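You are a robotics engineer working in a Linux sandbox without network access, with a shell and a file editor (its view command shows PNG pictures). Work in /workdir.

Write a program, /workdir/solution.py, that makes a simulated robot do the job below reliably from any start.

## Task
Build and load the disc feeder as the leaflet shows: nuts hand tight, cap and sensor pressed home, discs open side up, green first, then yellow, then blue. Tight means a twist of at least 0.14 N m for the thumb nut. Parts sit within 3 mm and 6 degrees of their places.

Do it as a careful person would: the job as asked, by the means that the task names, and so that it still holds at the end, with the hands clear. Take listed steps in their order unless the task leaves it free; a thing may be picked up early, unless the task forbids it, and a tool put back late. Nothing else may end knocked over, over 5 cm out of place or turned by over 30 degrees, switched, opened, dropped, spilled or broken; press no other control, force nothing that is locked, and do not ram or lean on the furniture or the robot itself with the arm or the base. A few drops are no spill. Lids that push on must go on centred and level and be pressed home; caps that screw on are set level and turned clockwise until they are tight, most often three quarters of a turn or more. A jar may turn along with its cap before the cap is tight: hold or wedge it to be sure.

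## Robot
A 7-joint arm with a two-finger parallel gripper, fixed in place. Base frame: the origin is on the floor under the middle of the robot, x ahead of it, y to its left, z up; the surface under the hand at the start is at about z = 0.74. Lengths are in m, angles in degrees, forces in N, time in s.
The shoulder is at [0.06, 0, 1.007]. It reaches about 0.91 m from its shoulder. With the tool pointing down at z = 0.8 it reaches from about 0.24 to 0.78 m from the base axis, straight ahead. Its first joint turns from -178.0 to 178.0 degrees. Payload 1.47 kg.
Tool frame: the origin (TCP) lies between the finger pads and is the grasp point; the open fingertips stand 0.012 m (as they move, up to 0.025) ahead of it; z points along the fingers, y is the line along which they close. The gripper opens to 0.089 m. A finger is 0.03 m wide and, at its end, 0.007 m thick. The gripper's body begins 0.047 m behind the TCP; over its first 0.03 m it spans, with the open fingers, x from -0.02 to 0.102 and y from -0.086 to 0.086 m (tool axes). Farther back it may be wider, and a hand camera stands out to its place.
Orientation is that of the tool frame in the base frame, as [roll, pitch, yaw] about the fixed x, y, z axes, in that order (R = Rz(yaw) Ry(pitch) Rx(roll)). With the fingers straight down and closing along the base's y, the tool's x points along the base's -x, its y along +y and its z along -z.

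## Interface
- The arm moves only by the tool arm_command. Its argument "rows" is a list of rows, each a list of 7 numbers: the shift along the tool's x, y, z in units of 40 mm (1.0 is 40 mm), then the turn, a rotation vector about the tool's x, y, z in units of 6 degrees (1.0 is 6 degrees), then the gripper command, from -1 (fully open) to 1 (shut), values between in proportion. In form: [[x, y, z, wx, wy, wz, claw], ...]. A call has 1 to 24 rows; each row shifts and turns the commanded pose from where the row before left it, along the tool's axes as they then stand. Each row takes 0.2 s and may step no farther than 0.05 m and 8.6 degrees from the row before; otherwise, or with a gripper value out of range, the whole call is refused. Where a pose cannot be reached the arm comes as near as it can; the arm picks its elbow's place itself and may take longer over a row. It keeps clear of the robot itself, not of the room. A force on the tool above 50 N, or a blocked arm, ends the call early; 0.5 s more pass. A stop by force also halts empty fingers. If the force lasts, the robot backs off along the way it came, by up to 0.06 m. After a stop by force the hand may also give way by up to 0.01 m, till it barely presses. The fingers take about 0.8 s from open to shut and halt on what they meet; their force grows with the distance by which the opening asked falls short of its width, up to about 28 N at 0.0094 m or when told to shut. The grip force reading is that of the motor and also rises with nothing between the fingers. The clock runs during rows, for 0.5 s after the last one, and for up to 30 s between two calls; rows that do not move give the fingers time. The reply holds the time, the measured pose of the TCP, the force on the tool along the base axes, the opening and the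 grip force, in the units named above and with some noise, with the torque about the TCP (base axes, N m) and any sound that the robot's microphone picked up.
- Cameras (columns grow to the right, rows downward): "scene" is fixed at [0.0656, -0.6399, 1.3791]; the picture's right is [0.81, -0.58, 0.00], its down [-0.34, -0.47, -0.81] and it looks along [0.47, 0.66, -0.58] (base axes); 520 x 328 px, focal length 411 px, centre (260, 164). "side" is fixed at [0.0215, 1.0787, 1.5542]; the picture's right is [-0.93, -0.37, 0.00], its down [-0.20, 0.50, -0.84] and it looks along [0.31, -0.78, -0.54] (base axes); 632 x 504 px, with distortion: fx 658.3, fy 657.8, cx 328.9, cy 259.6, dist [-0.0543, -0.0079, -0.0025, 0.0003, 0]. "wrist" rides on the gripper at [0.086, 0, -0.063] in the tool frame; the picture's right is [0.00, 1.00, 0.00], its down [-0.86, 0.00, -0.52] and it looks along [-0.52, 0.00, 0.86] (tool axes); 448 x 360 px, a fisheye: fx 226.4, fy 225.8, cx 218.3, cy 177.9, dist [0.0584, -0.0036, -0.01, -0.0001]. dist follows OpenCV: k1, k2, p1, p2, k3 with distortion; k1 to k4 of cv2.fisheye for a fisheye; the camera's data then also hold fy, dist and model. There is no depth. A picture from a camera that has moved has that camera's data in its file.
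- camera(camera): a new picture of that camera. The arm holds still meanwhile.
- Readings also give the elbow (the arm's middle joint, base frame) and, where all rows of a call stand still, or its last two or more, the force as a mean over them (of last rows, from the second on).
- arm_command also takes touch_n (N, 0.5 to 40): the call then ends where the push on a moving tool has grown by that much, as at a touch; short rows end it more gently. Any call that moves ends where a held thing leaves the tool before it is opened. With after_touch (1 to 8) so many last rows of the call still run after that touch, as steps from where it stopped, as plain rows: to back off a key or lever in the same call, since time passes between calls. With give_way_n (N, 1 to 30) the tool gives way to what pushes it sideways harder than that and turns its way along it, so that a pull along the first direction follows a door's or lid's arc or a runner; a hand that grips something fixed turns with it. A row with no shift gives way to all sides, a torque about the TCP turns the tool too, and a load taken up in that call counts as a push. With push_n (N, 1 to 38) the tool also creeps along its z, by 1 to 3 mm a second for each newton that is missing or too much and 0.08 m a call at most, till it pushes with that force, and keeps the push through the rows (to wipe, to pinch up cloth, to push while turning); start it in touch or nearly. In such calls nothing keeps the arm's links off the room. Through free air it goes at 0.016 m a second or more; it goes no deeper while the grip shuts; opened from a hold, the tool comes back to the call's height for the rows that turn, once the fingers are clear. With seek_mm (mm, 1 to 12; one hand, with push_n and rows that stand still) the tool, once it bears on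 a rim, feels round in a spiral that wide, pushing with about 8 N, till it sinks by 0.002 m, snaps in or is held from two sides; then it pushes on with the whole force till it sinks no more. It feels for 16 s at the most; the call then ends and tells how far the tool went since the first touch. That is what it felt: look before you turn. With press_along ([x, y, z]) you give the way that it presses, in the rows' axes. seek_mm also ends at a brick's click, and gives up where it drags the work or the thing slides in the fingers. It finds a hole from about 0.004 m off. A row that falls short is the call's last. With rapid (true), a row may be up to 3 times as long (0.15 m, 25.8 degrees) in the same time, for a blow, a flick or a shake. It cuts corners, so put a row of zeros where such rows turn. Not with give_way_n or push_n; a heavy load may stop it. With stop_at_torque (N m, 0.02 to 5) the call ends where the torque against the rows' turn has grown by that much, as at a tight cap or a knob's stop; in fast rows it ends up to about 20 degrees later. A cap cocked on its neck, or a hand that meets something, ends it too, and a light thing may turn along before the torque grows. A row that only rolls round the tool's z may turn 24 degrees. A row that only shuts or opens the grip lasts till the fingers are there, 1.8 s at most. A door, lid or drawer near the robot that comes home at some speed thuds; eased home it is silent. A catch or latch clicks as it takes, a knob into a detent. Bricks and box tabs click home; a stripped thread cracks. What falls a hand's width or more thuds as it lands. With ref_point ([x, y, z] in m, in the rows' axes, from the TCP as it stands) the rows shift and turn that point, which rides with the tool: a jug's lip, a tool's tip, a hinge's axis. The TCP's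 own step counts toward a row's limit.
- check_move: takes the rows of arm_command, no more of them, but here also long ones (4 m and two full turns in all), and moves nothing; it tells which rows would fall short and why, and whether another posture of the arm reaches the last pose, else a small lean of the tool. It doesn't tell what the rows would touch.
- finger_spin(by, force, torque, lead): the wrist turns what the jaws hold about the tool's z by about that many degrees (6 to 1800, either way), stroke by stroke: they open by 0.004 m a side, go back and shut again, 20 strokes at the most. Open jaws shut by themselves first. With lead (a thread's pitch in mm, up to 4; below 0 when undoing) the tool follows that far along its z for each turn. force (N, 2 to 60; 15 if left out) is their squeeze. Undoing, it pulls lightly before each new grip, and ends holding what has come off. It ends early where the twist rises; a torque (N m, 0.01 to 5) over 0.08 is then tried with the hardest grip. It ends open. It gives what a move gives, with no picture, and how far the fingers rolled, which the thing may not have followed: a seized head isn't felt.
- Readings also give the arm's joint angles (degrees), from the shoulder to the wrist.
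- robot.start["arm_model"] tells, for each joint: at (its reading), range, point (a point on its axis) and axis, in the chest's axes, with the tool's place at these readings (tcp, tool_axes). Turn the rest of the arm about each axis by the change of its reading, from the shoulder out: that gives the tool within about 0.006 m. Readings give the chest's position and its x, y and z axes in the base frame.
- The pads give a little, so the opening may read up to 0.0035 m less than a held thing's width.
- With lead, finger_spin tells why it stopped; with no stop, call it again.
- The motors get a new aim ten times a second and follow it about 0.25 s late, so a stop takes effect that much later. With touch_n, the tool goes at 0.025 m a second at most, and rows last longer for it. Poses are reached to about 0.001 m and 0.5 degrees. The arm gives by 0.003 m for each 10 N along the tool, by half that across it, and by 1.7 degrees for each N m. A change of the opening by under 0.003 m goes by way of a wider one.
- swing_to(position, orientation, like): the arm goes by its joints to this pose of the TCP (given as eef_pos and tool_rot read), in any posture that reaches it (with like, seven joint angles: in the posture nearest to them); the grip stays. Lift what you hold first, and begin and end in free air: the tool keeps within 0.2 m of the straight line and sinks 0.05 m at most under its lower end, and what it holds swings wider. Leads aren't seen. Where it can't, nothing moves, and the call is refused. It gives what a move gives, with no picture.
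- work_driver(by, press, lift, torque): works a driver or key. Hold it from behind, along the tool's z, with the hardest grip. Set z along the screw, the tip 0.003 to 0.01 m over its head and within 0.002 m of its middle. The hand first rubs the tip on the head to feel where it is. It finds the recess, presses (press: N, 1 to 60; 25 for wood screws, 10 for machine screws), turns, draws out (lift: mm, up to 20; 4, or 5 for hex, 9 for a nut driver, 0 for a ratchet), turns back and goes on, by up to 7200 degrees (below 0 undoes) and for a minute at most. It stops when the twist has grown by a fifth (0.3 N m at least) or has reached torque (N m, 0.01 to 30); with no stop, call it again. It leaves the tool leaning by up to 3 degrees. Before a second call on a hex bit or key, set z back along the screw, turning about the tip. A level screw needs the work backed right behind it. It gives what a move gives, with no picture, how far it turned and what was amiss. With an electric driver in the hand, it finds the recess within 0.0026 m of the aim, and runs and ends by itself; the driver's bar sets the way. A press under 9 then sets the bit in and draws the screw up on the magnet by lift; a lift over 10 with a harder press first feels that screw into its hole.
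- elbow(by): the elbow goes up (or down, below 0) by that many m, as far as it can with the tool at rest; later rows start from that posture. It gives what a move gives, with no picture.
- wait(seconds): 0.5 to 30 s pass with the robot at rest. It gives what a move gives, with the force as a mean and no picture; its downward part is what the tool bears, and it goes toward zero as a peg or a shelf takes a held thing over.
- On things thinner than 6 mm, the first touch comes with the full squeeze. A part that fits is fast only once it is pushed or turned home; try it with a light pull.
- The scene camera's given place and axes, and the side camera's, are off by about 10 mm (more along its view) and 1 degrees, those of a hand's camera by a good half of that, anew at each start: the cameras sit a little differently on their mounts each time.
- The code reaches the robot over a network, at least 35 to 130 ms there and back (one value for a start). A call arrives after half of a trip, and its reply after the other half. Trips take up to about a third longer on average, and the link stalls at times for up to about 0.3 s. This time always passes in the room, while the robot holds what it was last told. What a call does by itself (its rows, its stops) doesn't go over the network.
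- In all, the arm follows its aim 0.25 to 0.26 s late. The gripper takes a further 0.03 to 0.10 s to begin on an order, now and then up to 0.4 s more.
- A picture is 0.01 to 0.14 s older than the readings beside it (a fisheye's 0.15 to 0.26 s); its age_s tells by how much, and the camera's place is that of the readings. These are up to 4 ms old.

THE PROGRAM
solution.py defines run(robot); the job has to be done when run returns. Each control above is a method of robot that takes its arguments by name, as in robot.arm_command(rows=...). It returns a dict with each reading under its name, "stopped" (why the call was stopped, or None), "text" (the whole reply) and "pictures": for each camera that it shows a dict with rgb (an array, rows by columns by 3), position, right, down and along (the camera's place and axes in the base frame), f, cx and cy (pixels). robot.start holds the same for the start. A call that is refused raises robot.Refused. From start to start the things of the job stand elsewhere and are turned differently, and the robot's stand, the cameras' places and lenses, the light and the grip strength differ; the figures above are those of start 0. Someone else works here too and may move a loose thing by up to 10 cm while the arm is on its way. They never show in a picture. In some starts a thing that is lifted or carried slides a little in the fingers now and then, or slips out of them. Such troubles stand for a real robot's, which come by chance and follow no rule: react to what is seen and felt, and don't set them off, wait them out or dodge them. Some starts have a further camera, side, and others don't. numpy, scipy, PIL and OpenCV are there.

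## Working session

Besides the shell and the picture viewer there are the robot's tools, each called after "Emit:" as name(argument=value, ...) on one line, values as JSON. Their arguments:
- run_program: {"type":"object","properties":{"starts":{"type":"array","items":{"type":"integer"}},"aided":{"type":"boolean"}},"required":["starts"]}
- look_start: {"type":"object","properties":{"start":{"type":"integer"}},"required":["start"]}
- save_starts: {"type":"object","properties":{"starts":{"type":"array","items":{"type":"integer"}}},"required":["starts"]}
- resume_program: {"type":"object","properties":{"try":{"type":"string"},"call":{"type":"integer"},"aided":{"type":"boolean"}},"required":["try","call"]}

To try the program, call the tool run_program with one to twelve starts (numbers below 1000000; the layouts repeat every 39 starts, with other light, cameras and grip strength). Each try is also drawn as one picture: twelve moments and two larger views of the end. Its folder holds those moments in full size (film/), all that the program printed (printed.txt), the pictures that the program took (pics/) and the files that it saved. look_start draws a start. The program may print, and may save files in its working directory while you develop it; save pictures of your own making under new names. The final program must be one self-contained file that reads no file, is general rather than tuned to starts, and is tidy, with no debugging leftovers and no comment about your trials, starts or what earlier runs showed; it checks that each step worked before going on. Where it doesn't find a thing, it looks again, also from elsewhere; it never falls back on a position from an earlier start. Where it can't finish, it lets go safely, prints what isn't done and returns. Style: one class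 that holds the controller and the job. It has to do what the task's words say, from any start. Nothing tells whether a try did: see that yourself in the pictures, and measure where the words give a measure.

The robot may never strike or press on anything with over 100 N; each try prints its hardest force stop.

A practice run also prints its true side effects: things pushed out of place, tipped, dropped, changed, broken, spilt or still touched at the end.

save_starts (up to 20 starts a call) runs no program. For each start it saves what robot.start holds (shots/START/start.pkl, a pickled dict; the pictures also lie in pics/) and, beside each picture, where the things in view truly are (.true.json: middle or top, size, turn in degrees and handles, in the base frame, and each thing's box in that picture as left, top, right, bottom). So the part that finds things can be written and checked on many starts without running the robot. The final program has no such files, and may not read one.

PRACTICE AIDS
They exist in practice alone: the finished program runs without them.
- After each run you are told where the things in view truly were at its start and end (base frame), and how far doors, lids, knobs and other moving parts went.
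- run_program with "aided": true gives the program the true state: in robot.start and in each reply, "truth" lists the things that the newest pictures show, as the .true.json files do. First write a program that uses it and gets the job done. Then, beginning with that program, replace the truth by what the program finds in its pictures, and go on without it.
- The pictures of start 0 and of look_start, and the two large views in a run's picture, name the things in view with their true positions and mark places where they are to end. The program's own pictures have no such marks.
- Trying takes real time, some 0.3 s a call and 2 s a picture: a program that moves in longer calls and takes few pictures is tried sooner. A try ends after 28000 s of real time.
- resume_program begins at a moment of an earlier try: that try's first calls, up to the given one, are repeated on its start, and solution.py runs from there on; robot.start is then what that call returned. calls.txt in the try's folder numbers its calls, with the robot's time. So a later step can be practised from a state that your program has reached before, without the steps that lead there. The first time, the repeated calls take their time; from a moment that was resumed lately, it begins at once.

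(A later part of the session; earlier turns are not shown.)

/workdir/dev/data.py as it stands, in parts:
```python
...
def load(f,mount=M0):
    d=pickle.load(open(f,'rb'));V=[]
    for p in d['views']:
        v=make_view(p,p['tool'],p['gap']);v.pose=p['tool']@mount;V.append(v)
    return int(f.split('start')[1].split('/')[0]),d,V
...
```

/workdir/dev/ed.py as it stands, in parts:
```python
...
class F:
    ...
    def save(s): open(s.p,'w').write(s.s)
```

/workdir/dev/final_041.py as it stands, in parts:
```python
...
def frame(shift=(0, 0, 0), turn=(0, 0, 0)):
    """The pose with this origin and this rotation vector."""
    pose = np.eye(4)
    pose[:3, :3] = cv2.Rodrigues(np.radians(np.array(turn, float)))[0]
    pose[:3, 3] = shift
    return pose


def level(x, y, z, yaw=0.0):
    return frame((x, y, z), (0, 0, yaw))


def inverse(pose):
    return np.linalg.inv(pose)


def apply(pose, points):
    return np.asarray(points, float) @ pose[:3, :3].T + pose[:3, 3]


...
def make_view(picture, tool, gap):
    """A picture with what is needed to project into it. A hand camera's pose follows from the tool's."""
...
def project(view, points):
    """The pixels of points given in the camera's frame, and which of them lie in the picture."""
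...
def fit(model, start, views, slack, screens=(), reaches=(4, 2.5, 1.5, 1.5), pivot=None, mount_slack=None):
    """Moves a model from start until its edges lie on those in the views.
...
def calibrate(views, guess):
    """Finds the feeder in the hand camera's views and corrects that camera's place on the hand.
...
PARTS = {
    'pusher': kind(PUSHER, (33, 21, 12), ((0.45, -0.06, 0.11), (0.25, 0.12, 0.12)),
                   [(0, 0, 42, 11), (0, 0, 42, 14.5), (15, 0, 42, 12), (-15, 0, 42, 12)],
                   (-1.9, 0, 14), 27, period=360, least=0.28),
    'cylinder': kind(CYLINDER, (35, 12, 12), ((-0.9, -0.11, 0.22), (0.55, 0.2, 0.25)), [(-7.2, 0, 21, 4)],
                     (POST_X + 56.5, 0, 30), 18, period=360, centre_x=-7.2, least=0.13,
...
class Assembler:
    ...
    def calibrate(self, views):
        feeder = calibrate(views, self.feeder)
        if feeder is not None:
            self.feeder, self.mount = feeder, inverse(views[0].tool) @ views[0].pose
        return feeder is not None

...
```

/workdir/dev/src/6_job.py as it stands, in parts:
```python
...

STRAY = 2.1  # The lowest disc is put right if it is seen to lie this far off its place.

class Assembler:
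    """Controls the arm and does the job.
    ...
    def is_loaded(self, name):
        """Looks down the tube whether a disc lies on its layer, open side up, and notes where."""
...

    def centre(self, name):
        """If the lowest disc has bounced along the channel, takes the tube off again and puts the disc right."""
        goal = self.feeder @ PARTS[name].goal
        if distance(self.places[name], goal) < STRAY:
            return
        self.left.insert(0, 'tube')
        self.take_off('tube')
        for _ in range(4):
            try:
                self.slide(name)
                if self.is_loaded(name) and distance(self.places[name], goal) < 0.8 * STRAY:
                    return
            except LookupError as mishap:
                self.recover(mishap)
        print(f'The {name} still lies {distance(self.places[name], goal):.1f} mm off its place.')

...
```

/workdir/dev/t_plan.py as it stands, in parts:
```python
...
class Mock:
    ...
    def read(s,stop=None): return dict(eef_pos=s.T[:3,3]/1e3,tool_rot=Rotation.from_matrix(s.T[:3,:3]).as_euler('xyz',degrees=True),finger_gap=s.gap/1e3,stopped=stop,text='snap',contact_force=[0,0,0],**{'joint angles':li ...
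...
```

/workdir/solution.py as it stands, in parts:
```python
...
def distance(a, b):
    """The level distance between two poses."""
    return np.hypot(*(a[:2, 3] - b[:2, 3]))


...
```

```bash
cd /workdir; cat > /tmp/g.py <<'EOF'
import sys,glob,json,os
sys.path.insert(0,'/workdir/dev')
import importlib.util
sp=importlib.util.spec_from_file_location('S','/workdir/dev/final_041.py');S=importlib.util.module_from_spec(sp);sp.loader.exec_module(S)
import numpy as np,cv2
from PIL import Image
B={282:(470.4,410.6,-45),330:(399.6,410.6,-45),332:(470.6,269.6,-45),334:(506,234,-45),335:(470.4,410.6,-45),337:(612,128,-45),338:(473,-192,-90),340:(399.6,340.3,-45),342:(473,-142,-90),345:(576.6,304.6,-45),347:(470.4,340.5,-45),349:(612,128,-45)}
tiles=[]
for s,(x,y,yaw) in B.items():
    d=f'/workdir/runs/041_start{s}/pics/'
    F=S.level(x,y,740,yaw)@S.frame((-S.STUD_X,0,0))
    fs=sorted(glob.glob(d+'*_wrist.json'),key=lambda f:int(os.path.basename(f).split('_')[0]))
    for f in fs[-45:]:
        j=json.load(open(f)); p=np.array(j['position'])*1000
        if np.hypot(p[0]-x,p[1]-y)>8 or not 965<p[2]<1020: continue
        j['rgb']=np.array(Image.open(f[:-4]+'png').convert('RGB'))
        v=S.make_view(j,S.level(0,0,3000),88)
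        try:
            b=S.fit(S.BRIDGE,F@S.PARTS['bridge'].goal,[v],(3,3,1,0.3,0.3,1),[])
            G=b.pose@S.inverse(S.PARTS['bridge'].goal)
            out=[]
            for n in ('green disc','yellow disc','blue disc'):
                goal=G@S.PARTS[n].goal
                r=max((S.fit(S.DISC,goal@S.frame((dx,0,0)),[v],(2,1,3,1,1,1),[(S.BRIDGE,b.pose)]) for dx in range(-6,7,3)),key=lambda r:r.support)
                out.append((round(r.support,2),(S.inverse(goal)@r.pose)[:3,3].round(1).tolist()))
            print(s,os.path.basename(f),round(b.support,2),out,flush=True)
        except Exception as e: print(s,f,e)
        if s==335:
            c=S.project(v,S.apply(G,[(S.STUD_X,0,40)]))[0][0].astype(int)
            tiles.append(cv2.resize(j['rgb'][c[1]-45:c[1]+45,c[0]-45:c[0]+45],None,fx=5,fy=5,interpolation=cv2.INTER_CUBIC))
Image.fromarray(np.hstack(tiles)).save('/workdir/tmp/g335.png')
EOF
OMP_NUM_THREADS=1 python3 /tmp/g.py
```

```text
282 536_wrist.json 0.32 [(np.float64(0.5), [-0.3, -0.1, 1.8]), (np.float64(0.72), [0.0, -0.6, -3.7]), (np.float64(0.31), [3.7, 0.3, -1.1])]
282 608_wrist.json 0.11 [(np.float64(0.46), [-2.6, 0.5, 1.6]), (np.float64(0.92), [-4.0, 1.2, -5.0]), (np.float64(0.3), [-1.8, 0.5, -6.9])]
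282 648_wrist.json 0.3 [(np.float64(0.34), [-4.9, -2.0, 1.6]), (np.float64(0.36), [-3.6, -1.9, -2.5]), (np.float64(0.24), [-4.1, -0.4, -6.3])]
330 510_wrist.json 0.16 [(np.float64(0.77), [-6.4, 0.7, -0.4]), (np.float64(0.63), [-6.3, 0.6, 0.7]), (np.float64(0.37), [-5.6, -0.7, -11.2])]
330 553_wrist.json 0.13 [(np.float64(0.46), [-3.7, 0.2, -0.2]), (np.float64(0.92), [-7.8, 0.6, 1.5]), (np.float64(0.88), [-7.6, 0.5, -21.3])]
330 591_wrist.json 0.17 [(np.float64(0.69), [-8.0, 1.1, 2.1]), (np.float64(0.37), [-6.9, -1.1, 4.6]), (np.float64(0.79), [-7.4, 0.9, 1.3])]
332 436_wrist.json 0.24 [(np.float64(0.87), [-7.3, 0.2, -1.7]), (np.float64(0.49), [-5.6, 0.5, -8.7]), (np.float64(0.33), [-3.4, -0.1, -6.6])]
332 485_wrist.json 0.2 [(np.float64(0.46), [-3.1, -0.3, -1.1]), (np.float64(0.93), [-4.9, 1.2, -1.5]), (np.float64(0.31), [-6.5, 0.7, -5.3])]
332 537_wrist.json 0.28 [(np.float64(0.74), [-3.9, 0.1, 2.2]), (np.float64(0.49), [-6.4, -0.3, 2.4]), (np.float64(0.8), [-3.6, 0.1, -2.2])]
334 453_wrist.json 0.32 [(np.float64(0.67), [2.9, -2.0, -2.3]), (np.float64(0.37), [1.5, 0.6, -5.3]), (np.float64(0.28), [3.6, -0.2, -4.4])]
334 496_wrist.json 0.39 [(np.float64(0.92), [0.2, 0.1, 16.6]), (np.float64(0.95), [0.2, 0.1, -6.0]), (np.float64(0.33), [4.0, 0.2, -1.8])]
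334 533_wrist.json 0.36 [(np.float64(0.45), [2.3, -0.1, 1.1]), (np.float64(0.4), [4.7, -1.1, -4.0]), (np.float64(0.62), [3.3, -3.0, -8.0])]
335 498_wrist.json 0.21 [(np.float64(0.6), [5.2, 0.4, 1.0]), (np.float64(0.64), [7.0, -0.1, -4.0]), (np.float64(0.32), [4.2, 0.2, -6.2])]
335 568_wrist.json 0.21 [(np.float64(0.51), [5.0, -0.8, 2.4]), (np.float64(0.89), [6.8, -0.6, -3.0]), (np.float64(0.35), [4.1, -0.5, -5.1])]
335 606_wrist.json 0.28 [(np.float64(0.78), [4.3, 0.1, 1.2]), (np.float64(0.44), [6.5, 0.1, 1.9]), (np.float64(0.87), [3.4, -0.1, -2.3])]
337 528_wrist.json 0.1 [(np.float64(0.22), [-8.1, 0.5, 0.1]), (np.float64(0.23), [-0.8, 0.5, -1.5]), (np.float64(0.27), [-5.5, 0.1, -1.2])]
337 530_wrist.json 0.1 [(np.float64(0.33), [-8.6, -0.6, -0.5]), (np.float64(0.22), [-4.5, -1.1, -0.5]), (np.float64(0.21), [-4.6, 0.6, 2.9])]
337 572_wrist.json 0.12 [(np.float64(0.44), [-5.6, -0.1, 0.9]), (np.float64(0.41), [-6.4, 0.5, 9.5]), (np.float64(0.41), [-7.1, 0.6, -5.9])]
337 684_wrist.json 0.11 [(np.float64(0.17), [-6.0, 0.1, 0.3]), (np.float64(0.21), [-3.5, 1.1, 1.7]), (np.float64(0.2), [-6.1, 2.1, -1.0])]
337 726_wrist.json 0.11 [(np.float64(0.39), [-7.7, 0.8, 0.0]), (np.float64(0.31), [-9.0, 1.0, -5.4]), (np.float64(0.24), [-3.7, 0.6, -2.4])]
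338 460_wrist.json 0.51 [(np.float64(0.79), [-0.1, 2.0, 0.2]), (np.float64(0.61), [-0.1, 0.8, -2.6]), (np.float64(0.36), [-3.0, 0.5, -7.3])]
338 497_wrist.json 0.53 [(np.float64(0.4), [-3.1, -0.3, -1.2]), (np.float64(0.95), [-0.6, -0.3, -0.9]), (np.float64(0.3), [-2.7, -0.5, -5.9])]
338 534_wrist.json 0.33 [(np.float64(0.81), [-0.7, 0.4, 12.6]), (np.float64(0.82), [-0.7, 0.4, -9.8]), (np.float64(0.81), [-0.8, 1.0, 4.5])]
340 617_wrist.json 0.17 [(np.float64(0.51), [-3.6, 2.0, -1.1]), (np.float64(0.3), [-7.2, -0.5, -1.1]), (np.float64(0.34), [-5.8, 1.0, -5.7])]
340 688_wrist.json 0.15 [(np.float64(0.41), [-1.4, 0.2, 2.6]), (np.float64(0.37), [-3.9, 1.4, -3.4]), (np.float64(0.38), [-2.3, 2.3, -2.1])]
340 768_wrist.json 0.19 [(np.float64(0.35), [-2.5, 0.9, -0.5]), (np.float64(0.3), [-7.2, 1.2, 4.9]), (np.float64(0.23), [-3.6, 0.6, 0.4])]
342 578_wrist.json 0.34 [(np.float64(0.36), [5.0, 0.4, -0.1]), (np.float64(0.26), [-0.6, 0.0, -1.8]), (np.float64(0.3), [1.0, 1.8, -1.9])]
342 580_wrist.json 0.34 [(np.float64(0.34), [4.9, 0.4, -0.0]), (np.float64(0.26), [-0.6, 0.1, -2.0]), (np.float64(0.3), [1.1, 1.8, -1.8])]
342 619_wrist.json 0.26 [(np.float64(0.5), [1.4, 0.5, -0.7]), (np.float64(0.39), [2.5, 0.5, -3.2]), (np.float64(0.36), [3.1, 0.3, 5.0])]
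342 692_wrist.json 0.37 [(np.float64(0.38), [1.1, 3.0, -2.4]), (np.float64(0.27), [-0.2, 1.4, 0.3]), (np.float64(0.21), [-5.5, 0.8, 0.0])]
342 733_wrist.json 0.42 [(np.float64(0.53), [-1.9, 2.8, 0.9]), (np.float64(0.4), [-3.5, 1.3, 3.2]), (np.float64(0.85), [-1.3, 3.0, -1.3])]
345 529_wrist.json 0.14 [(np.float64(0.3), [-3.1, -0.6, -0.3]), (np.float64(0.26), [-2.1, 0.1, -0.9]), (np.float64(0.28), [-0.1, -1.5, -5.0])]
345 566_wrist.json 0.14 [(np.float64(0.31), [3.9, -0.5, 0.6]), (np.float64(0.2), [-5.5, -0.4, -0.1]), (np.float64(0.25), [-0.2, -1.4, -4.3])]
345 603_wrist.json 0.13 [(np.float64(0.18), [2.0, -0.2, 0.3]), (np.float64(0.2), [-2.1, -1.5, 1.1]), (np.float64(0.16), [-5.7, -0.5, 2.4])]
347 482_wrist.json 0.37 [(np.float64(0.39), [-4.0, 0.2, -1.4]), (np.float64(0.28), [0.2, 0.2, -2.7]), (np.float64(0.29), [1.8, -1.3, -5.0])]
347 484_wrist.json 0.37 [(np.float64(0.38), [-4.0, 0.2, -1.1]), (np.float64(0.27), [0.2, 0.1, -2.8]), (np.float64(0.27), [-1.0, -0.2, -4.0])]
347 524_wrist.json 0.44 [(np.float64(0.49), [-2.5, -0.4, -0.5]), (np.float64(0.42), [1.9, 0.0, -1.6]), (np.float64(0.36), [2.5, -0.8, -2.5])]
347 599_wrist.json 0.38 [(np.float64(0.42), [1.4, -2.7, -2.4]), (np.float64(0.27), [-3.3, -1.8, 0.1]), (np.float64(0.24), [-5.5, -0.8, -1.7])]
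347 640_wrist.json 0.37 [(np.float64(0.33), [-2.7, -2.7, -0.0]), (np.float64(0.28), [-1.2, -2.4, -2.3]), (np.float64(0.25), [-5.4, -1.5, 1.3])]
349 574_wrist.json 0.08 [(np.float64(0.1), [0.9, -0.1, 0.4]), (np.float64(0.19), [-5.7, -0.6, 1.3]), (np.float64(0.16), [-4.3, -0.3, 0.8])]
349 613_wrist.json 0.11 [(np.float64(0.3), [-5.3, -0.0, -0.1]), (np.float64(0.28), [-8.2, -1.5, 0.6]), (np.float64(0.21), [-3.3, -0.6, -1.1])]
349 652_wrist.json 0.08 [(np.float64(0.22), [-5.4, 0.3, 0.3]), (np.float64(0.22), [-6.9, -1.8, 3.7]), (np.float64(0.18), [-3.6, -0.4, 2.0])]
```

```bash
cd /workdir; sed -n 570,604p solution.py; sed -n 1142,1204p solution.py; grep -n "^FEEDER\|^STUD_X\|^POST_X\|^MOUNT\|STUD_X *,.*=" solution.py
```

```text
def calibrate(views, guess):
    """Finds the feeder in the hand camera's views and corrects that camera's place on the hand.

    Returns the feeder's pose, or None if it isn't near the guess.
    """
    marks = np.array([[x, y, 20] for x in (-140, 140) for y in (-60, 60)])
    sightings = []
    for view in views:
        score, pose = search(FEEDER, 17, [view], guess, (60, 60), np.arange(-10, 11, 2), cell=2.5)[0]
        if score > 0.35:
            found = fit(FEEDER, pose, [view], (5, 5, 8, 1, 1, 2), reaches=(6, 4, 3, 2, 1.5))
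            if found.support > 0.45:
                sightings.append((view, apply(inverse(view.pose) @ found.pose, marks)))
    if len(sightings) < 3:
        return None

    def misses(change):
        feeder, mount = guess @ level(*change[:4]), frame(change[4:7], change[7:])
        return np.concatenate([change[4:] / MOUNT_SLACK] + [
            (project(view, apply(inverse(view.pose @ mount) @ feeder, marks))[0] - project(view, seen)[0]).ravel()
            for view, seen in sightings])

    change = least_squares(misses, np.zeros(10), loss='soft_l1').x
    for view in views:
        view.pose = view.pose @ frame(change[4:7], change[7:])
    found = fit(FEEDER, guess @ level(*change[:4]), views, (5, 5, 5, 0.05, 0.05, 1), reaches=(3, 2, 1.5, 1.5),
                mount_slack=MOUNT_SLACK)
    return found.pose if found.support > 0.4 else None


DIRECTIONS = np.array([d / np.linalg.norm(d) for d in np.array(list(product((-1, -0.41, 0, 0.41, 1), repeat=3)))
                       if np.abs(d).max() == 1])
TILE, BORDER = 56, 150
    def survey(self):
        """Views of the whole work place."""
        return [self.look_from(apply(self.feeder, (x, y, 390)), tilt)
                for side, y, tilt in ((1, 30, 8), (-1, 120, 36)) for x in side * np.arange(-360, 361, 180)]

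    def find_feeder(self):
        """Finds the feeder and calibrates the hand camera on it. Returns a survey."""
        views = [make_view(picture, self.tool if name == 'wrist' else None, self.gap)
                 for name, picture in self.robot.start['pictures'].items()]
        self.move(line(self.aim, raised(self.aim, max(1090 - self.aim[2, 3], 0)), 30))
        for tilt in (20, 40, None):
            self.feeder = max((search(FEEDER, 17, [view], level(350, 0, 740), (450, 650), np.arange(0, 360, 3),
                                      cell=3.5)[0] for view in views), key=lambda sighting: sighting[0])[1]
            views = self.survey()
            if self.calibrate(views):
                return views
            if tilt:
                views = [self.look_from(apply(level(*SHOULDER, angle), (450, 0, 160)), tilt)
                         for angle in range(-90, 91, 30)]
        raise RuntimeError('the feeder was not found')

    def calibrate(self, views):
        feeder = calibrate(views, self.feeder)
        if feeder is not None:
            self.feeder, self.mount = feeder, inverse(views[0].tool) @ views[0].pose
        return feeder is not None

    def find_furniture(self, views):
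        feet = search(LEAFLET_FOOT, 2, views, self.feeder @ level(0, 230, 0), (280, 180), np.arange(-36, 37, 2),
                      painter(self.bench_colour, PAPER), cell=3, count=5)
        found = max((fit(LEAFLET, foot @ level(0, 96.5, 0), views, (20, 10, 0.1, 0.1, 0.1, 2), reaches=(8, 5, 3, 2))
                     for _, foot in feet), key=lambda result: result.support)
        self.leaflet = [(LEAFLET, found.pose)] if found.support > 0.3 else []
        self.furniture = [(FEEDER, self.feeder)]
        for model, count in ((DEEP_TRAY, 1), (TRAY, 3)):
            for score, pose in search(model, model.high[2], views, self.feeder, (620, 240), np.arange(-90, 90, 2.5),
                                      screens=self.leaflet, cell=4, count=count):
                if score > 0.77 and all(distance(pose, other) > 150 for _, other in self.furniture):
                    self.furniture.append((model, fit_widely(model, pose, views, self.leaflet).pose))

    def follow_trays(self, views):
        """Corrects the places of the trays that the views show: they are loose and may have shifted."""
        for k, (model, pose) in list(enumerate(self.furniture))[1:]:
            old = fit(model, pose, views, np.full(6, 0.01), self.leaflet, reaches=(1.5,))
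            new = fit_widely(model, pose, views, self.leaflet)
            if new.merit > 40 and new.support > old.support + 0.15:
                self.furniture[k] = model, new.pose

    def explore(self):
        """Finds the feeder, the furniture and the parts."""
        views = self.find_feeder()
        ring = [(x, y, 0) for x in range(-200, 201, 8) for y in range(-130, 131, 8) if abs(x) > 170 or abs(y) > 95]
        self.bench_colour = np.median(np.vstack([colours(view, apply(self.feeder, ring)) for view in views]), axis=0)
        self.find_furniture(views)
        close = [self.look_from(apply(self.feeder, (x, -20, 20)), tilt, twist, 235)
                 for x, twist, tilt in ((0, -90, 0), (-40, 0, 20), (50, 0, -5), (0, 90, 0))]
        if not self.calibrate(views + close):
            raise RuntimeError('the feeder could not be measured')
        self.find_furniture(views)
        for name in sorted(PARTS, key=lambda name: name.endswith(('nut', 'tube'))):  # The least distinct come last.
            for pose in self.spot_upright(name, views):
                self.places[name] = pose

241:POST_X, STUD_X, STUD_Y = -133.9, 57.3, 49.05
243:FEEDER = shape(
318:MOUNT = frame((86.2, 0, -63.5), (0, 0, 90)) @ frame(turn=(-31.15, 0, 0))
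319:MOUNT_SLACK = np.array([6, 6, 6, 0.8, 0.8, 0.8])
742:                   (STUD_X, 0, 41), 24, period=180,
750:    'tube': kind(TUBE, (25, 25, 40), None, [(0, 0, 50, 48)], (STUD_X, 0, 47), 10, least=0.14, reversible=True),
```

View /workdir/tmp/g335.png

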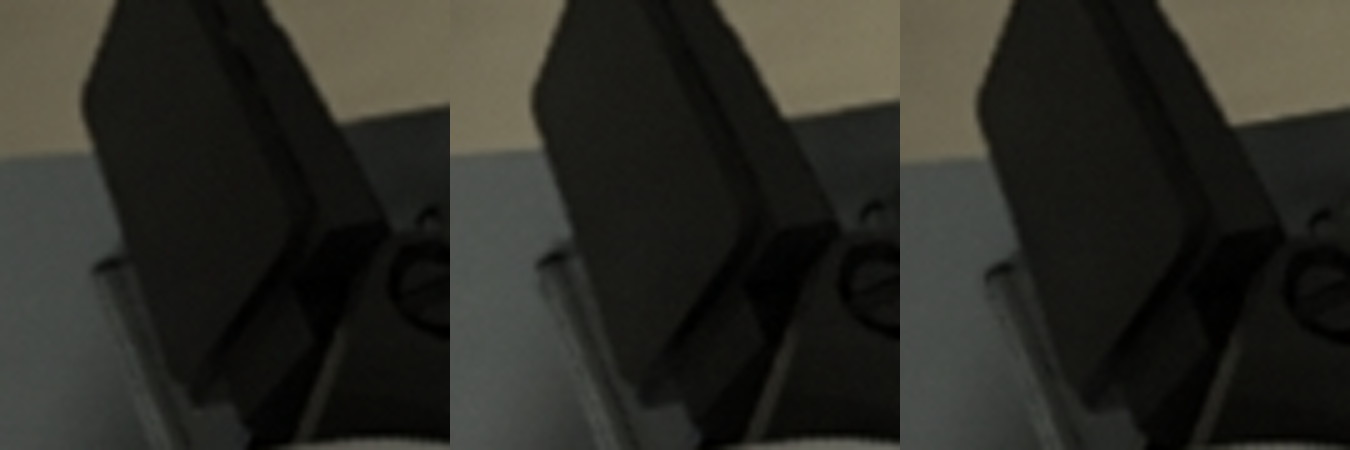

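```bash
cd /workdir; cat > /tmp/g.py <<'EOF'
import sys,glob,json,os
import importlib.util
sp=importlib.util.spec_from_file_location('S','/workdir/dev/final_041.py');S=importlib.util.module_from_spec(sp);sp.loader.exec_module(S)
import numpy as np,cv2
from PIL import Image
B={282:(470.4,410.6,-45),330:(399.6,410.6,-45),332:(470.6,269.6,-45),334:(506,234,-45),335:(470.4,410.6,-45),337:(612,128,-45),338:(473,-192,-90),340:(399.6,340.3,-45),342:(473,-142,-90),345:(576.6,304.6,-45),347:(470.4,340.5,-45),349:(612,128,-45)}
def load(f):
    j=json.load(open(f)); j['rgb']=np.array(Image.open(f[:-4]+'png').convert('RGB'))
    v=S.make_view(j,None,88); v.tool=v.pose@S.inverse(S.MOUNT); v.rgb=j['rgb']; return v
for s in map(int,sys.argv[1:]):
    x,y,yaw=B[s]; tiles=[]
    d=f'/workdir/runs/041_start{s}/pics/'
    F=S.level(x,y,740,yaw)@S.frame((-S.STUD_X,0,0))
    fs=sorted(glob.glob(d+'*_wrist.json'),key=lambda f:int(os.path.basename(f).split('_')[0]))
    vs=[load(f) for f in fs[1:15]]; raw=vs[0].pose.copy()
    F=S.calibrate(vs,F); delta=S.inverse(raw)@vs[0].pose
    print(s,'stud axis',S.apply(F,(S.STUD_X,0,0)).round(2))
    screens=[(S.FEEDER,F)]+[(S.PARTS[n].model,F@S.PARTS[n].goal) for n in list(S.PARTS)[:7]]
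    for f in fs[-45:]:
        p=np.array(json.load(open(f))['position'])*1000
        if np.hypot(p[0]-x,p[1]-y)>8 or not 965<p[2]<1020: continue
        v=load(f); v.pose=v.pose@delta; out=[]
        for n in ('green disc','yellow disc','blue disc'):
            goal=F@S.PARTS[n].goal
            r=max((S.fit(S.DISC,goal@S.frame((dx,0,0)),[v],(2,1,3,1,1,1),screens) for dx in range(-9,10,3)),key=lambda r:r.support)
            out.append((round(float(r.support),2),(S.inverse(goal)@r.pose)[:3,3].round(1).tolist()))
        print(' ',os.path.basename(f),out,flush=True)
        c=S.project(v,S.apply(S.inverse(v.pose)@F,[(S.STUD_X,0,40)]))[0][0].astype(int)
        tiles.append(cv2.resize(v.rgb[c[1]-45:c[1]+45,c[0]-45:c[0]+45],None,fx=5,fy=5,interpolation=cv2.INTER_CUBIC))
    Image.fromarray(np.hstack(tiles)).save(f'/workdir/tmp/g{s}.png')
EOF
(OMP_NUM_THREADS=1 python3 /tmp/g.py 335 330 332 338 340 345 > /tmp/a.txt &  OMP_NUM_THREADS=1 python3 /tmp/g.py 337 342 347 349 334 282 > /tmp/b.txt; wait); cat /tmp/a.txt /tmp/b.txt
```

```text
335 stud axis [469.92 409.19 740.02]
  498_wrist.json [(0.77, [1.8, -0.8, -0.2]), (0.7, [-0.3, -0.0, -2.6]), (0.37, [-4.7, 0.3, -3.4])]
  568_wrist.json [(0.42, [2.9, -0.2, -1.4]), (0.9, [-0.3, -0.8, -1.2]), (0.33, [-0.2, -0.6, -1.2])]
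  606_wrist.json [(0.84, [-0.2, 0.3, 2.2]), (0.72, [-0.3, 0.3, -19.2]), (0.88, [-1.3, 0.4, -2.5])]
330 stud axis [400.42 411.52 740.26]
  510_wrist.json [(0.75, [1.0, 0.3, -3.1]), (0.65, [1.1, 0.3, -2.4]), (0.31, [3.3, 0.1, -5.0])]
  553_wrist.json [(0.46, [-4.2, 0.7, -1.4]), (0.93, [-1.3, 0.4, -1.7]), (0.39, [-1.3, 0.2, -3.0])]
  591_wrist.json [(0.62, [-1.5, 0.9, 2.8]), (0.46, [-3.3, 0.2, 3.0]), (0.81, [-0.8, 0.6, -1.7])]
332 stud axis [468.9  268.73 739.94]
  436_wrist.json [(0.85, [-0.3, 0.7, -2.2]), (0.79, [-0.1, 0.7, -2.9]), (0.31, [-2.3, 0.3, -4.5])]
  485_wrist.json [(0.48, [-1.5, -0.4, -0.5]), (0.93, [-0.1, 1.9, -1.9]), (0.32, [-2.3, 0.8, -5.4])]
  537_wrist.json [(0.85, [0.3, 0.4, 3.3]), (0.77, [0.3, 0.4, -18.6]), (0.8, [0.6, 0.5, -2.6])]
338 stud axis [ 474.32 -191.32  740.59]
  460_wrist.json [(0.79, [0.5, 1.5, -0.8]), (0.56, [0.5, 1.2, -5.1]), (0.35, [-2.4, 0.1, -7.7])]
  497_wrist.json [(0.37, [4.4, 0.1, -0.3]), (0.94, [-0.2, -0.3, -1.7]), (0.32, [-0.3, -0.5, -3.6])]
  534_wrist.json [(0.48, [2.6, -0.7, -1.5]), (0.42, [2.7, -0.8, 2.8]), (0.82, [0.7, -1.3, -2.2])]
340 stud axis [398.33 340.7  740.02]
  617_wrist.json [(0.81, [-0.3, 0.8, -1.9]), (0.61, [-0.0, 0.6, -3.7]), (0.32, [5.1, -0.3, -2.7])]
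  688_wrist.json [(0.39, [-1.5, 0.6, 0.3]), (0.91, [1.4, 0.5, -1.2]), (0.36, [1.4, 0.4, -3.6])]
  768_wrist.json [(0.4, [-0.5, 0.6, -6.7]), (0.43, [-3.1, -0.0, 5.1]), (0.76, [-0.5, 0.6, -2.0])]
345 stud axis [576.95 303.9  740.29]
  529_wrist.json [(0.64, [1.5, -0.6, -0.2]), (0.59, [0.4, 0.8, -5.3]), (0.35, [-0.4, -1.1, -5.3])]
  566_wrist.json [(0.37, [3.7, 0.7, -1.1]), (0.89, [1.1, 1.0, -1.8]), (0.3, [-1.4, 0.9, -4.4])]
  603_wrist.json [(0.46, [0.4, -1.9, -0.3]), (0.41, [-1.9, -0.6, 0.4]), (0.83, [0.6, -0.5, -2.1])]
337 stud axis [611.7  129.27 740.14]
  528_wrist.json [(0.66, [3.8, 0.2, -2.0]), (0.42, [0.6, -0.2, 0.5]), (0.31, [3.7, 1.3, -2.6])]
  530_wrist.json [(0.66, [3.7, 0.2, -2.2]), (0.39, [0.5, -0.2, 0.2]), (0.29, [3.8, 1.2, -2.3])]
  572_wrist.json [(0.74, [1.0, -0.0, -1.3]), (0.6, [1.9, -0.5, 3.4]), (0.42, [-0.2, -0.1, 1.0])]
  684_wrist.json [(0.39, [-2.3, 0.8, -1.2]), (0.91, [0.9, -0.3, -1.4]), (0.35, [0.9, -0.3, -3.0])]
  726_wrist.json [(0.49, [-1.2, 0.9, 3.5]), (0.44, [-2.6, 0.3, 3.0]), (0.84, [0.3, 0.3, -1.9])]
342 stud axis [ 474.87 -142.51  740.77]
  578_wrist.json [(0.63, [2.1, -0.3, 1.1]), (0.49, [0.5, 0.5, -2.5]), (0.33, [-1.2, -0.8, -6.0])]
  580_wrist.json [(0.64, [2.1, -0.2, 1.3]), (0.49, [0.5, 0.5, -2.4]), (0.33, [-1.2, -0.8, -5.9])]
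  619_wrist.json [(0.81, [0.4, -0.1, -2.6]), (0.69, [0.8, -0.6, 4.6]), (0.51, [0.1, 0.2, 1.6])]
  692_wrist.json [(0.38, [-4.3, 0.6, -0.1]), (0.94, [0.1, -1.0, -1.4]), (0.29, [2.6, -0.4, -4.5])]
  733_wrist.json [(0.79, [-1.8, -0.2, 2.5]), (0.48, [-3.7, 0.0, 2.7]), (0.86, [-1.3, -0.5, -2.4])]
347 stud axis [471.44 338.42 740.41]
  482_wrist.json [(0.87, [-3.3, 1.3, -0.8]), (0.61, [-0.5, 0.9, -3.4]), (0.34, [-2.4, 0.1, -5.8])]
  484_wrist.json [(0.87, [-3.2, 1.4, -0.2]), (0.6, [-0.5, 0.9, -3.3]), (0.35, [-4.7, 0.0, -5.5])]
  524_wrist.json [(0.8, [-0.3, 0.2, -1.6]), (0.58, [-0.3, 0.6, -1.3]), (0.43, [-2.6, 0.3, -2.7])]
  599_wrist.json [(0.38, [-3.7, 0.8, -0.4]), (0.92, [-1.4, 0.3, -1.8]), (0.44, [-1.5, 0.3, -4.5])]
  640_wrist.json [(0.34, [-0.6, 0.2, -1.7]), (0.41, [-3.5, -0.2, 2.5]), (0.82, [-1.2, -0.5, -3.1])]
349 stud axis [611.49 125.99 740.77]
  574_wrist.json [(0.7, [-1.1, 0.1, -3.2]), (0.55, [0.7, 0.6, -1.7]), (0.3, [-2.8, 0.6, -1.3])]
  613_wrist.json [(0.4, [-3.6, -0.9, -2.8]), (0.85, [-0.2, 1.1, -2.0]), (0.39, [-0.0, 1.0, -4.2])]
  652_wrist.json [(0.38, [2.5, -0.3, 3.9]), (0.42, [1.5, 0.5, 3.4]), (0.82, [0.1, -0.4, -3.1])]
334 stud axis [507.34 232.74 740.51]
  453_wrist.json [(0.84, [0.3, 1.4, -1.6]), (0.63, [-0.0, -0.4, -5.9]), (0.38, [-2.1, 0.8, -5.5])]
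  496_wrist.json [(0.41, [4.2, -0.4, 0.4]), (0.96, [-0.6, 1.0, -2.4]), (0.31, [-2.7, 1.0, -4.2])]
  533_wrist.json [(0.81, [1.7, -0.7, 0.0]), (0.5, [3.9, -1.2, 0.9]), (0.88, [1.7, -0.0, -3.3])]
282 stud axis [468.77 410.21 741.01]
  536_wrist.json [(0.61, [-0.5, 0.3, -2.4]), (0.7, [-0.1, 0.4, -1.1]), (0.35, [1.1, -1.1, -4.5])]
  608_wrist.json [(0.46, [-5.7, -0.1, -2.4]), (0.92, [-1.0, 0.4, -2.0]), (0.28, [1.7, -0.1, -4.4])]
  648_wrist.json [(0.8, [-1.5, -2.0, 0.2]), (0.46, [-3.7, -1.6, 0.5]), (0.81, [-1.3, -1.7, -1.4])]
```

View /workdir/tmp/g335.png

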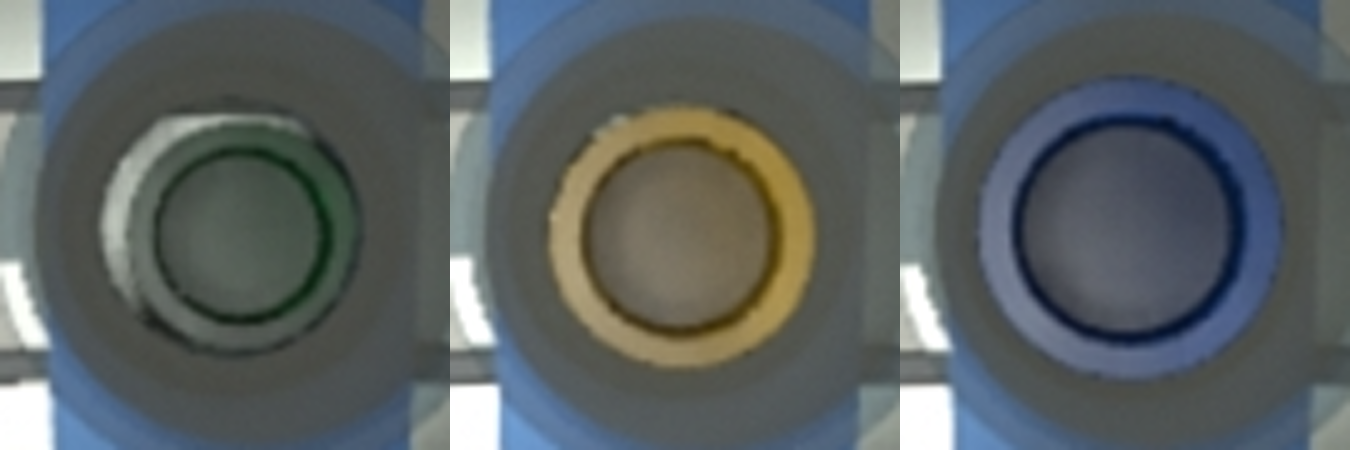

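```bash
cd /workdir; cp -r dev/src dev/src_041; grep -n "def centre" -A18 dev/src/6_job.py; python3 - <<'EOF'
p='dev/src/6_job.py'
s=open(p).read()
def rep(a,b):
    global s
    assert s.count(a)==1,(a,s.count(a))
    s=s.replace(a,b)
rep("STRAY = 2.1  # The lowest disc is put right if it is seen to lie this far off its place.",
    "STRAY = 1.4  # The lowest disc is put right if it lies this far off: the next discs may knock it farther.")
rep('''    def centre(self, name):
''','''    def stray(self, name):
        """How far a disc lies off its place. Across the channel it counts half, as the walls stop it there."""
        x, y, _ = apply(inverse(self.feeder @ PARTS[name].goal), self.places[name][:3, 3])
        return np.hypot(x, y / 2)

    def centre(self, name):
''')
rep("        if distance(self.places[name], goal) < STRAY:\n","        if self.stray(name) < STRAY:\n")
rep("self.is_loaded(name) and distance(self.places[name], goal) < 0.8 * STRAY:","self.is_loaded(name) and self.stray(name) < 0.85 * STRAY:")
open(p,'w').write(s)
EOF
dev/build.sh final; diff dev/final_041.py solution.py; awk 'length>120' solution.py | wc -l
python3 - <<'EOF'
import solution as S, numpy as np
from types import SimpleNamespace
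A=S.Assembler(SimpleNamespace(start=dict(eef_pos=[.45,0,1.0],tool_rot=[180,0,0],finger_gap=.0888)))
A.feeder=S.level(400,300,740,-45); n='green disc'; g=A.feeder@S.PARTS[n].goal
calls=[]
def loaded(name):
    A.places[name]=S.level(*S.apply(g,(0.4,0.5,0))); return True
A.take_off=lambda name: calls.append('take_off'); A.slide=lambda name: calls.append('slide'); A.is_loaded=loaded
for off in ((1.8,-.8),(.5,1.5),(1,.3),(-1.5,0)):
    calls.clear(); A.left=['yellow disc','blue disc']; A.places[n]=S.level(*S.apply(g,(*off,0))); s=A.stray(n); A.centre(n); print(off,round(s,2),calls,A.left)
EOF
cp solution.py dev/final_042.py
```

```text
763:    def centre(self, name):
764-        """If the lowest disc has bounced along the channel, takes the tube off again and puts the disc right."""
765-        goal = self.feeder @ PARTS[name].goal
766-        if distance(self.places[name], goal) < STRAY:
767-            return
768-        self.left.insert(0, 'tube')
769-        self.take_off('tube')
770-        for _ in range(4):
771-            try:
772-                self.slide(name)
773-                if self.is_loaded(name) and distance(self.places[name], goal) < 0.8 * STRAY:
774-                    return
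775-            except LookupError as mishap:
776-                self.recover(mishap)
777-        print(f'The {name} still lies {distance(self.places[name], goal):.1f} mm off its place.')
778-
779-    def withdraw(self):
780-        """Sets down what is still held, and takes the hand clear."""
781-        try:
972c972
< STRAY = 2.1  # The lowest disc is put right if it is seen to lie this far off its place.
---
> STRAY = 1.4  # The lowest disc is put right if it lies this far off: the next discs may knock it farther.
1712a1713,1717
>     def stray(self, name):
>         """How far a disc lies off its place. Across the channel it counts half, as the walls stop it there."""
>         x, y, _ = apply(inverse(self.feeder @ PARTS[name].goal), self.places[name][:3, 3])
>         return np.hypot(x, y / 2)
> 
1716c1721
<         if distance(self.places[name], goal) < STRAY:
---
>         if self.stray(name) < STRAY:
1723c1728
<                 if self.is_loaded(name) and distance(self.places[name], goal) < 0.8 * STRAY:
---
>                 if self.is_loaded(name) and self.stray(name) < 0.85 * STRAY:
0
(1.8, -0.8) 1.84 ['take_off', 'slide'] ['tube', 'yellow disc', 'blue disc']
(0.5, 1.5) 0.9 [] ['yellow disc', 'blue disc']
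(1, 0.3) 1.01 [] ['yellow disc', 'blue disc']
(-1.5, 0) 1.5 ['take_off', 'slide'] ['tube', 'yellow disc', 'blue disc']
```

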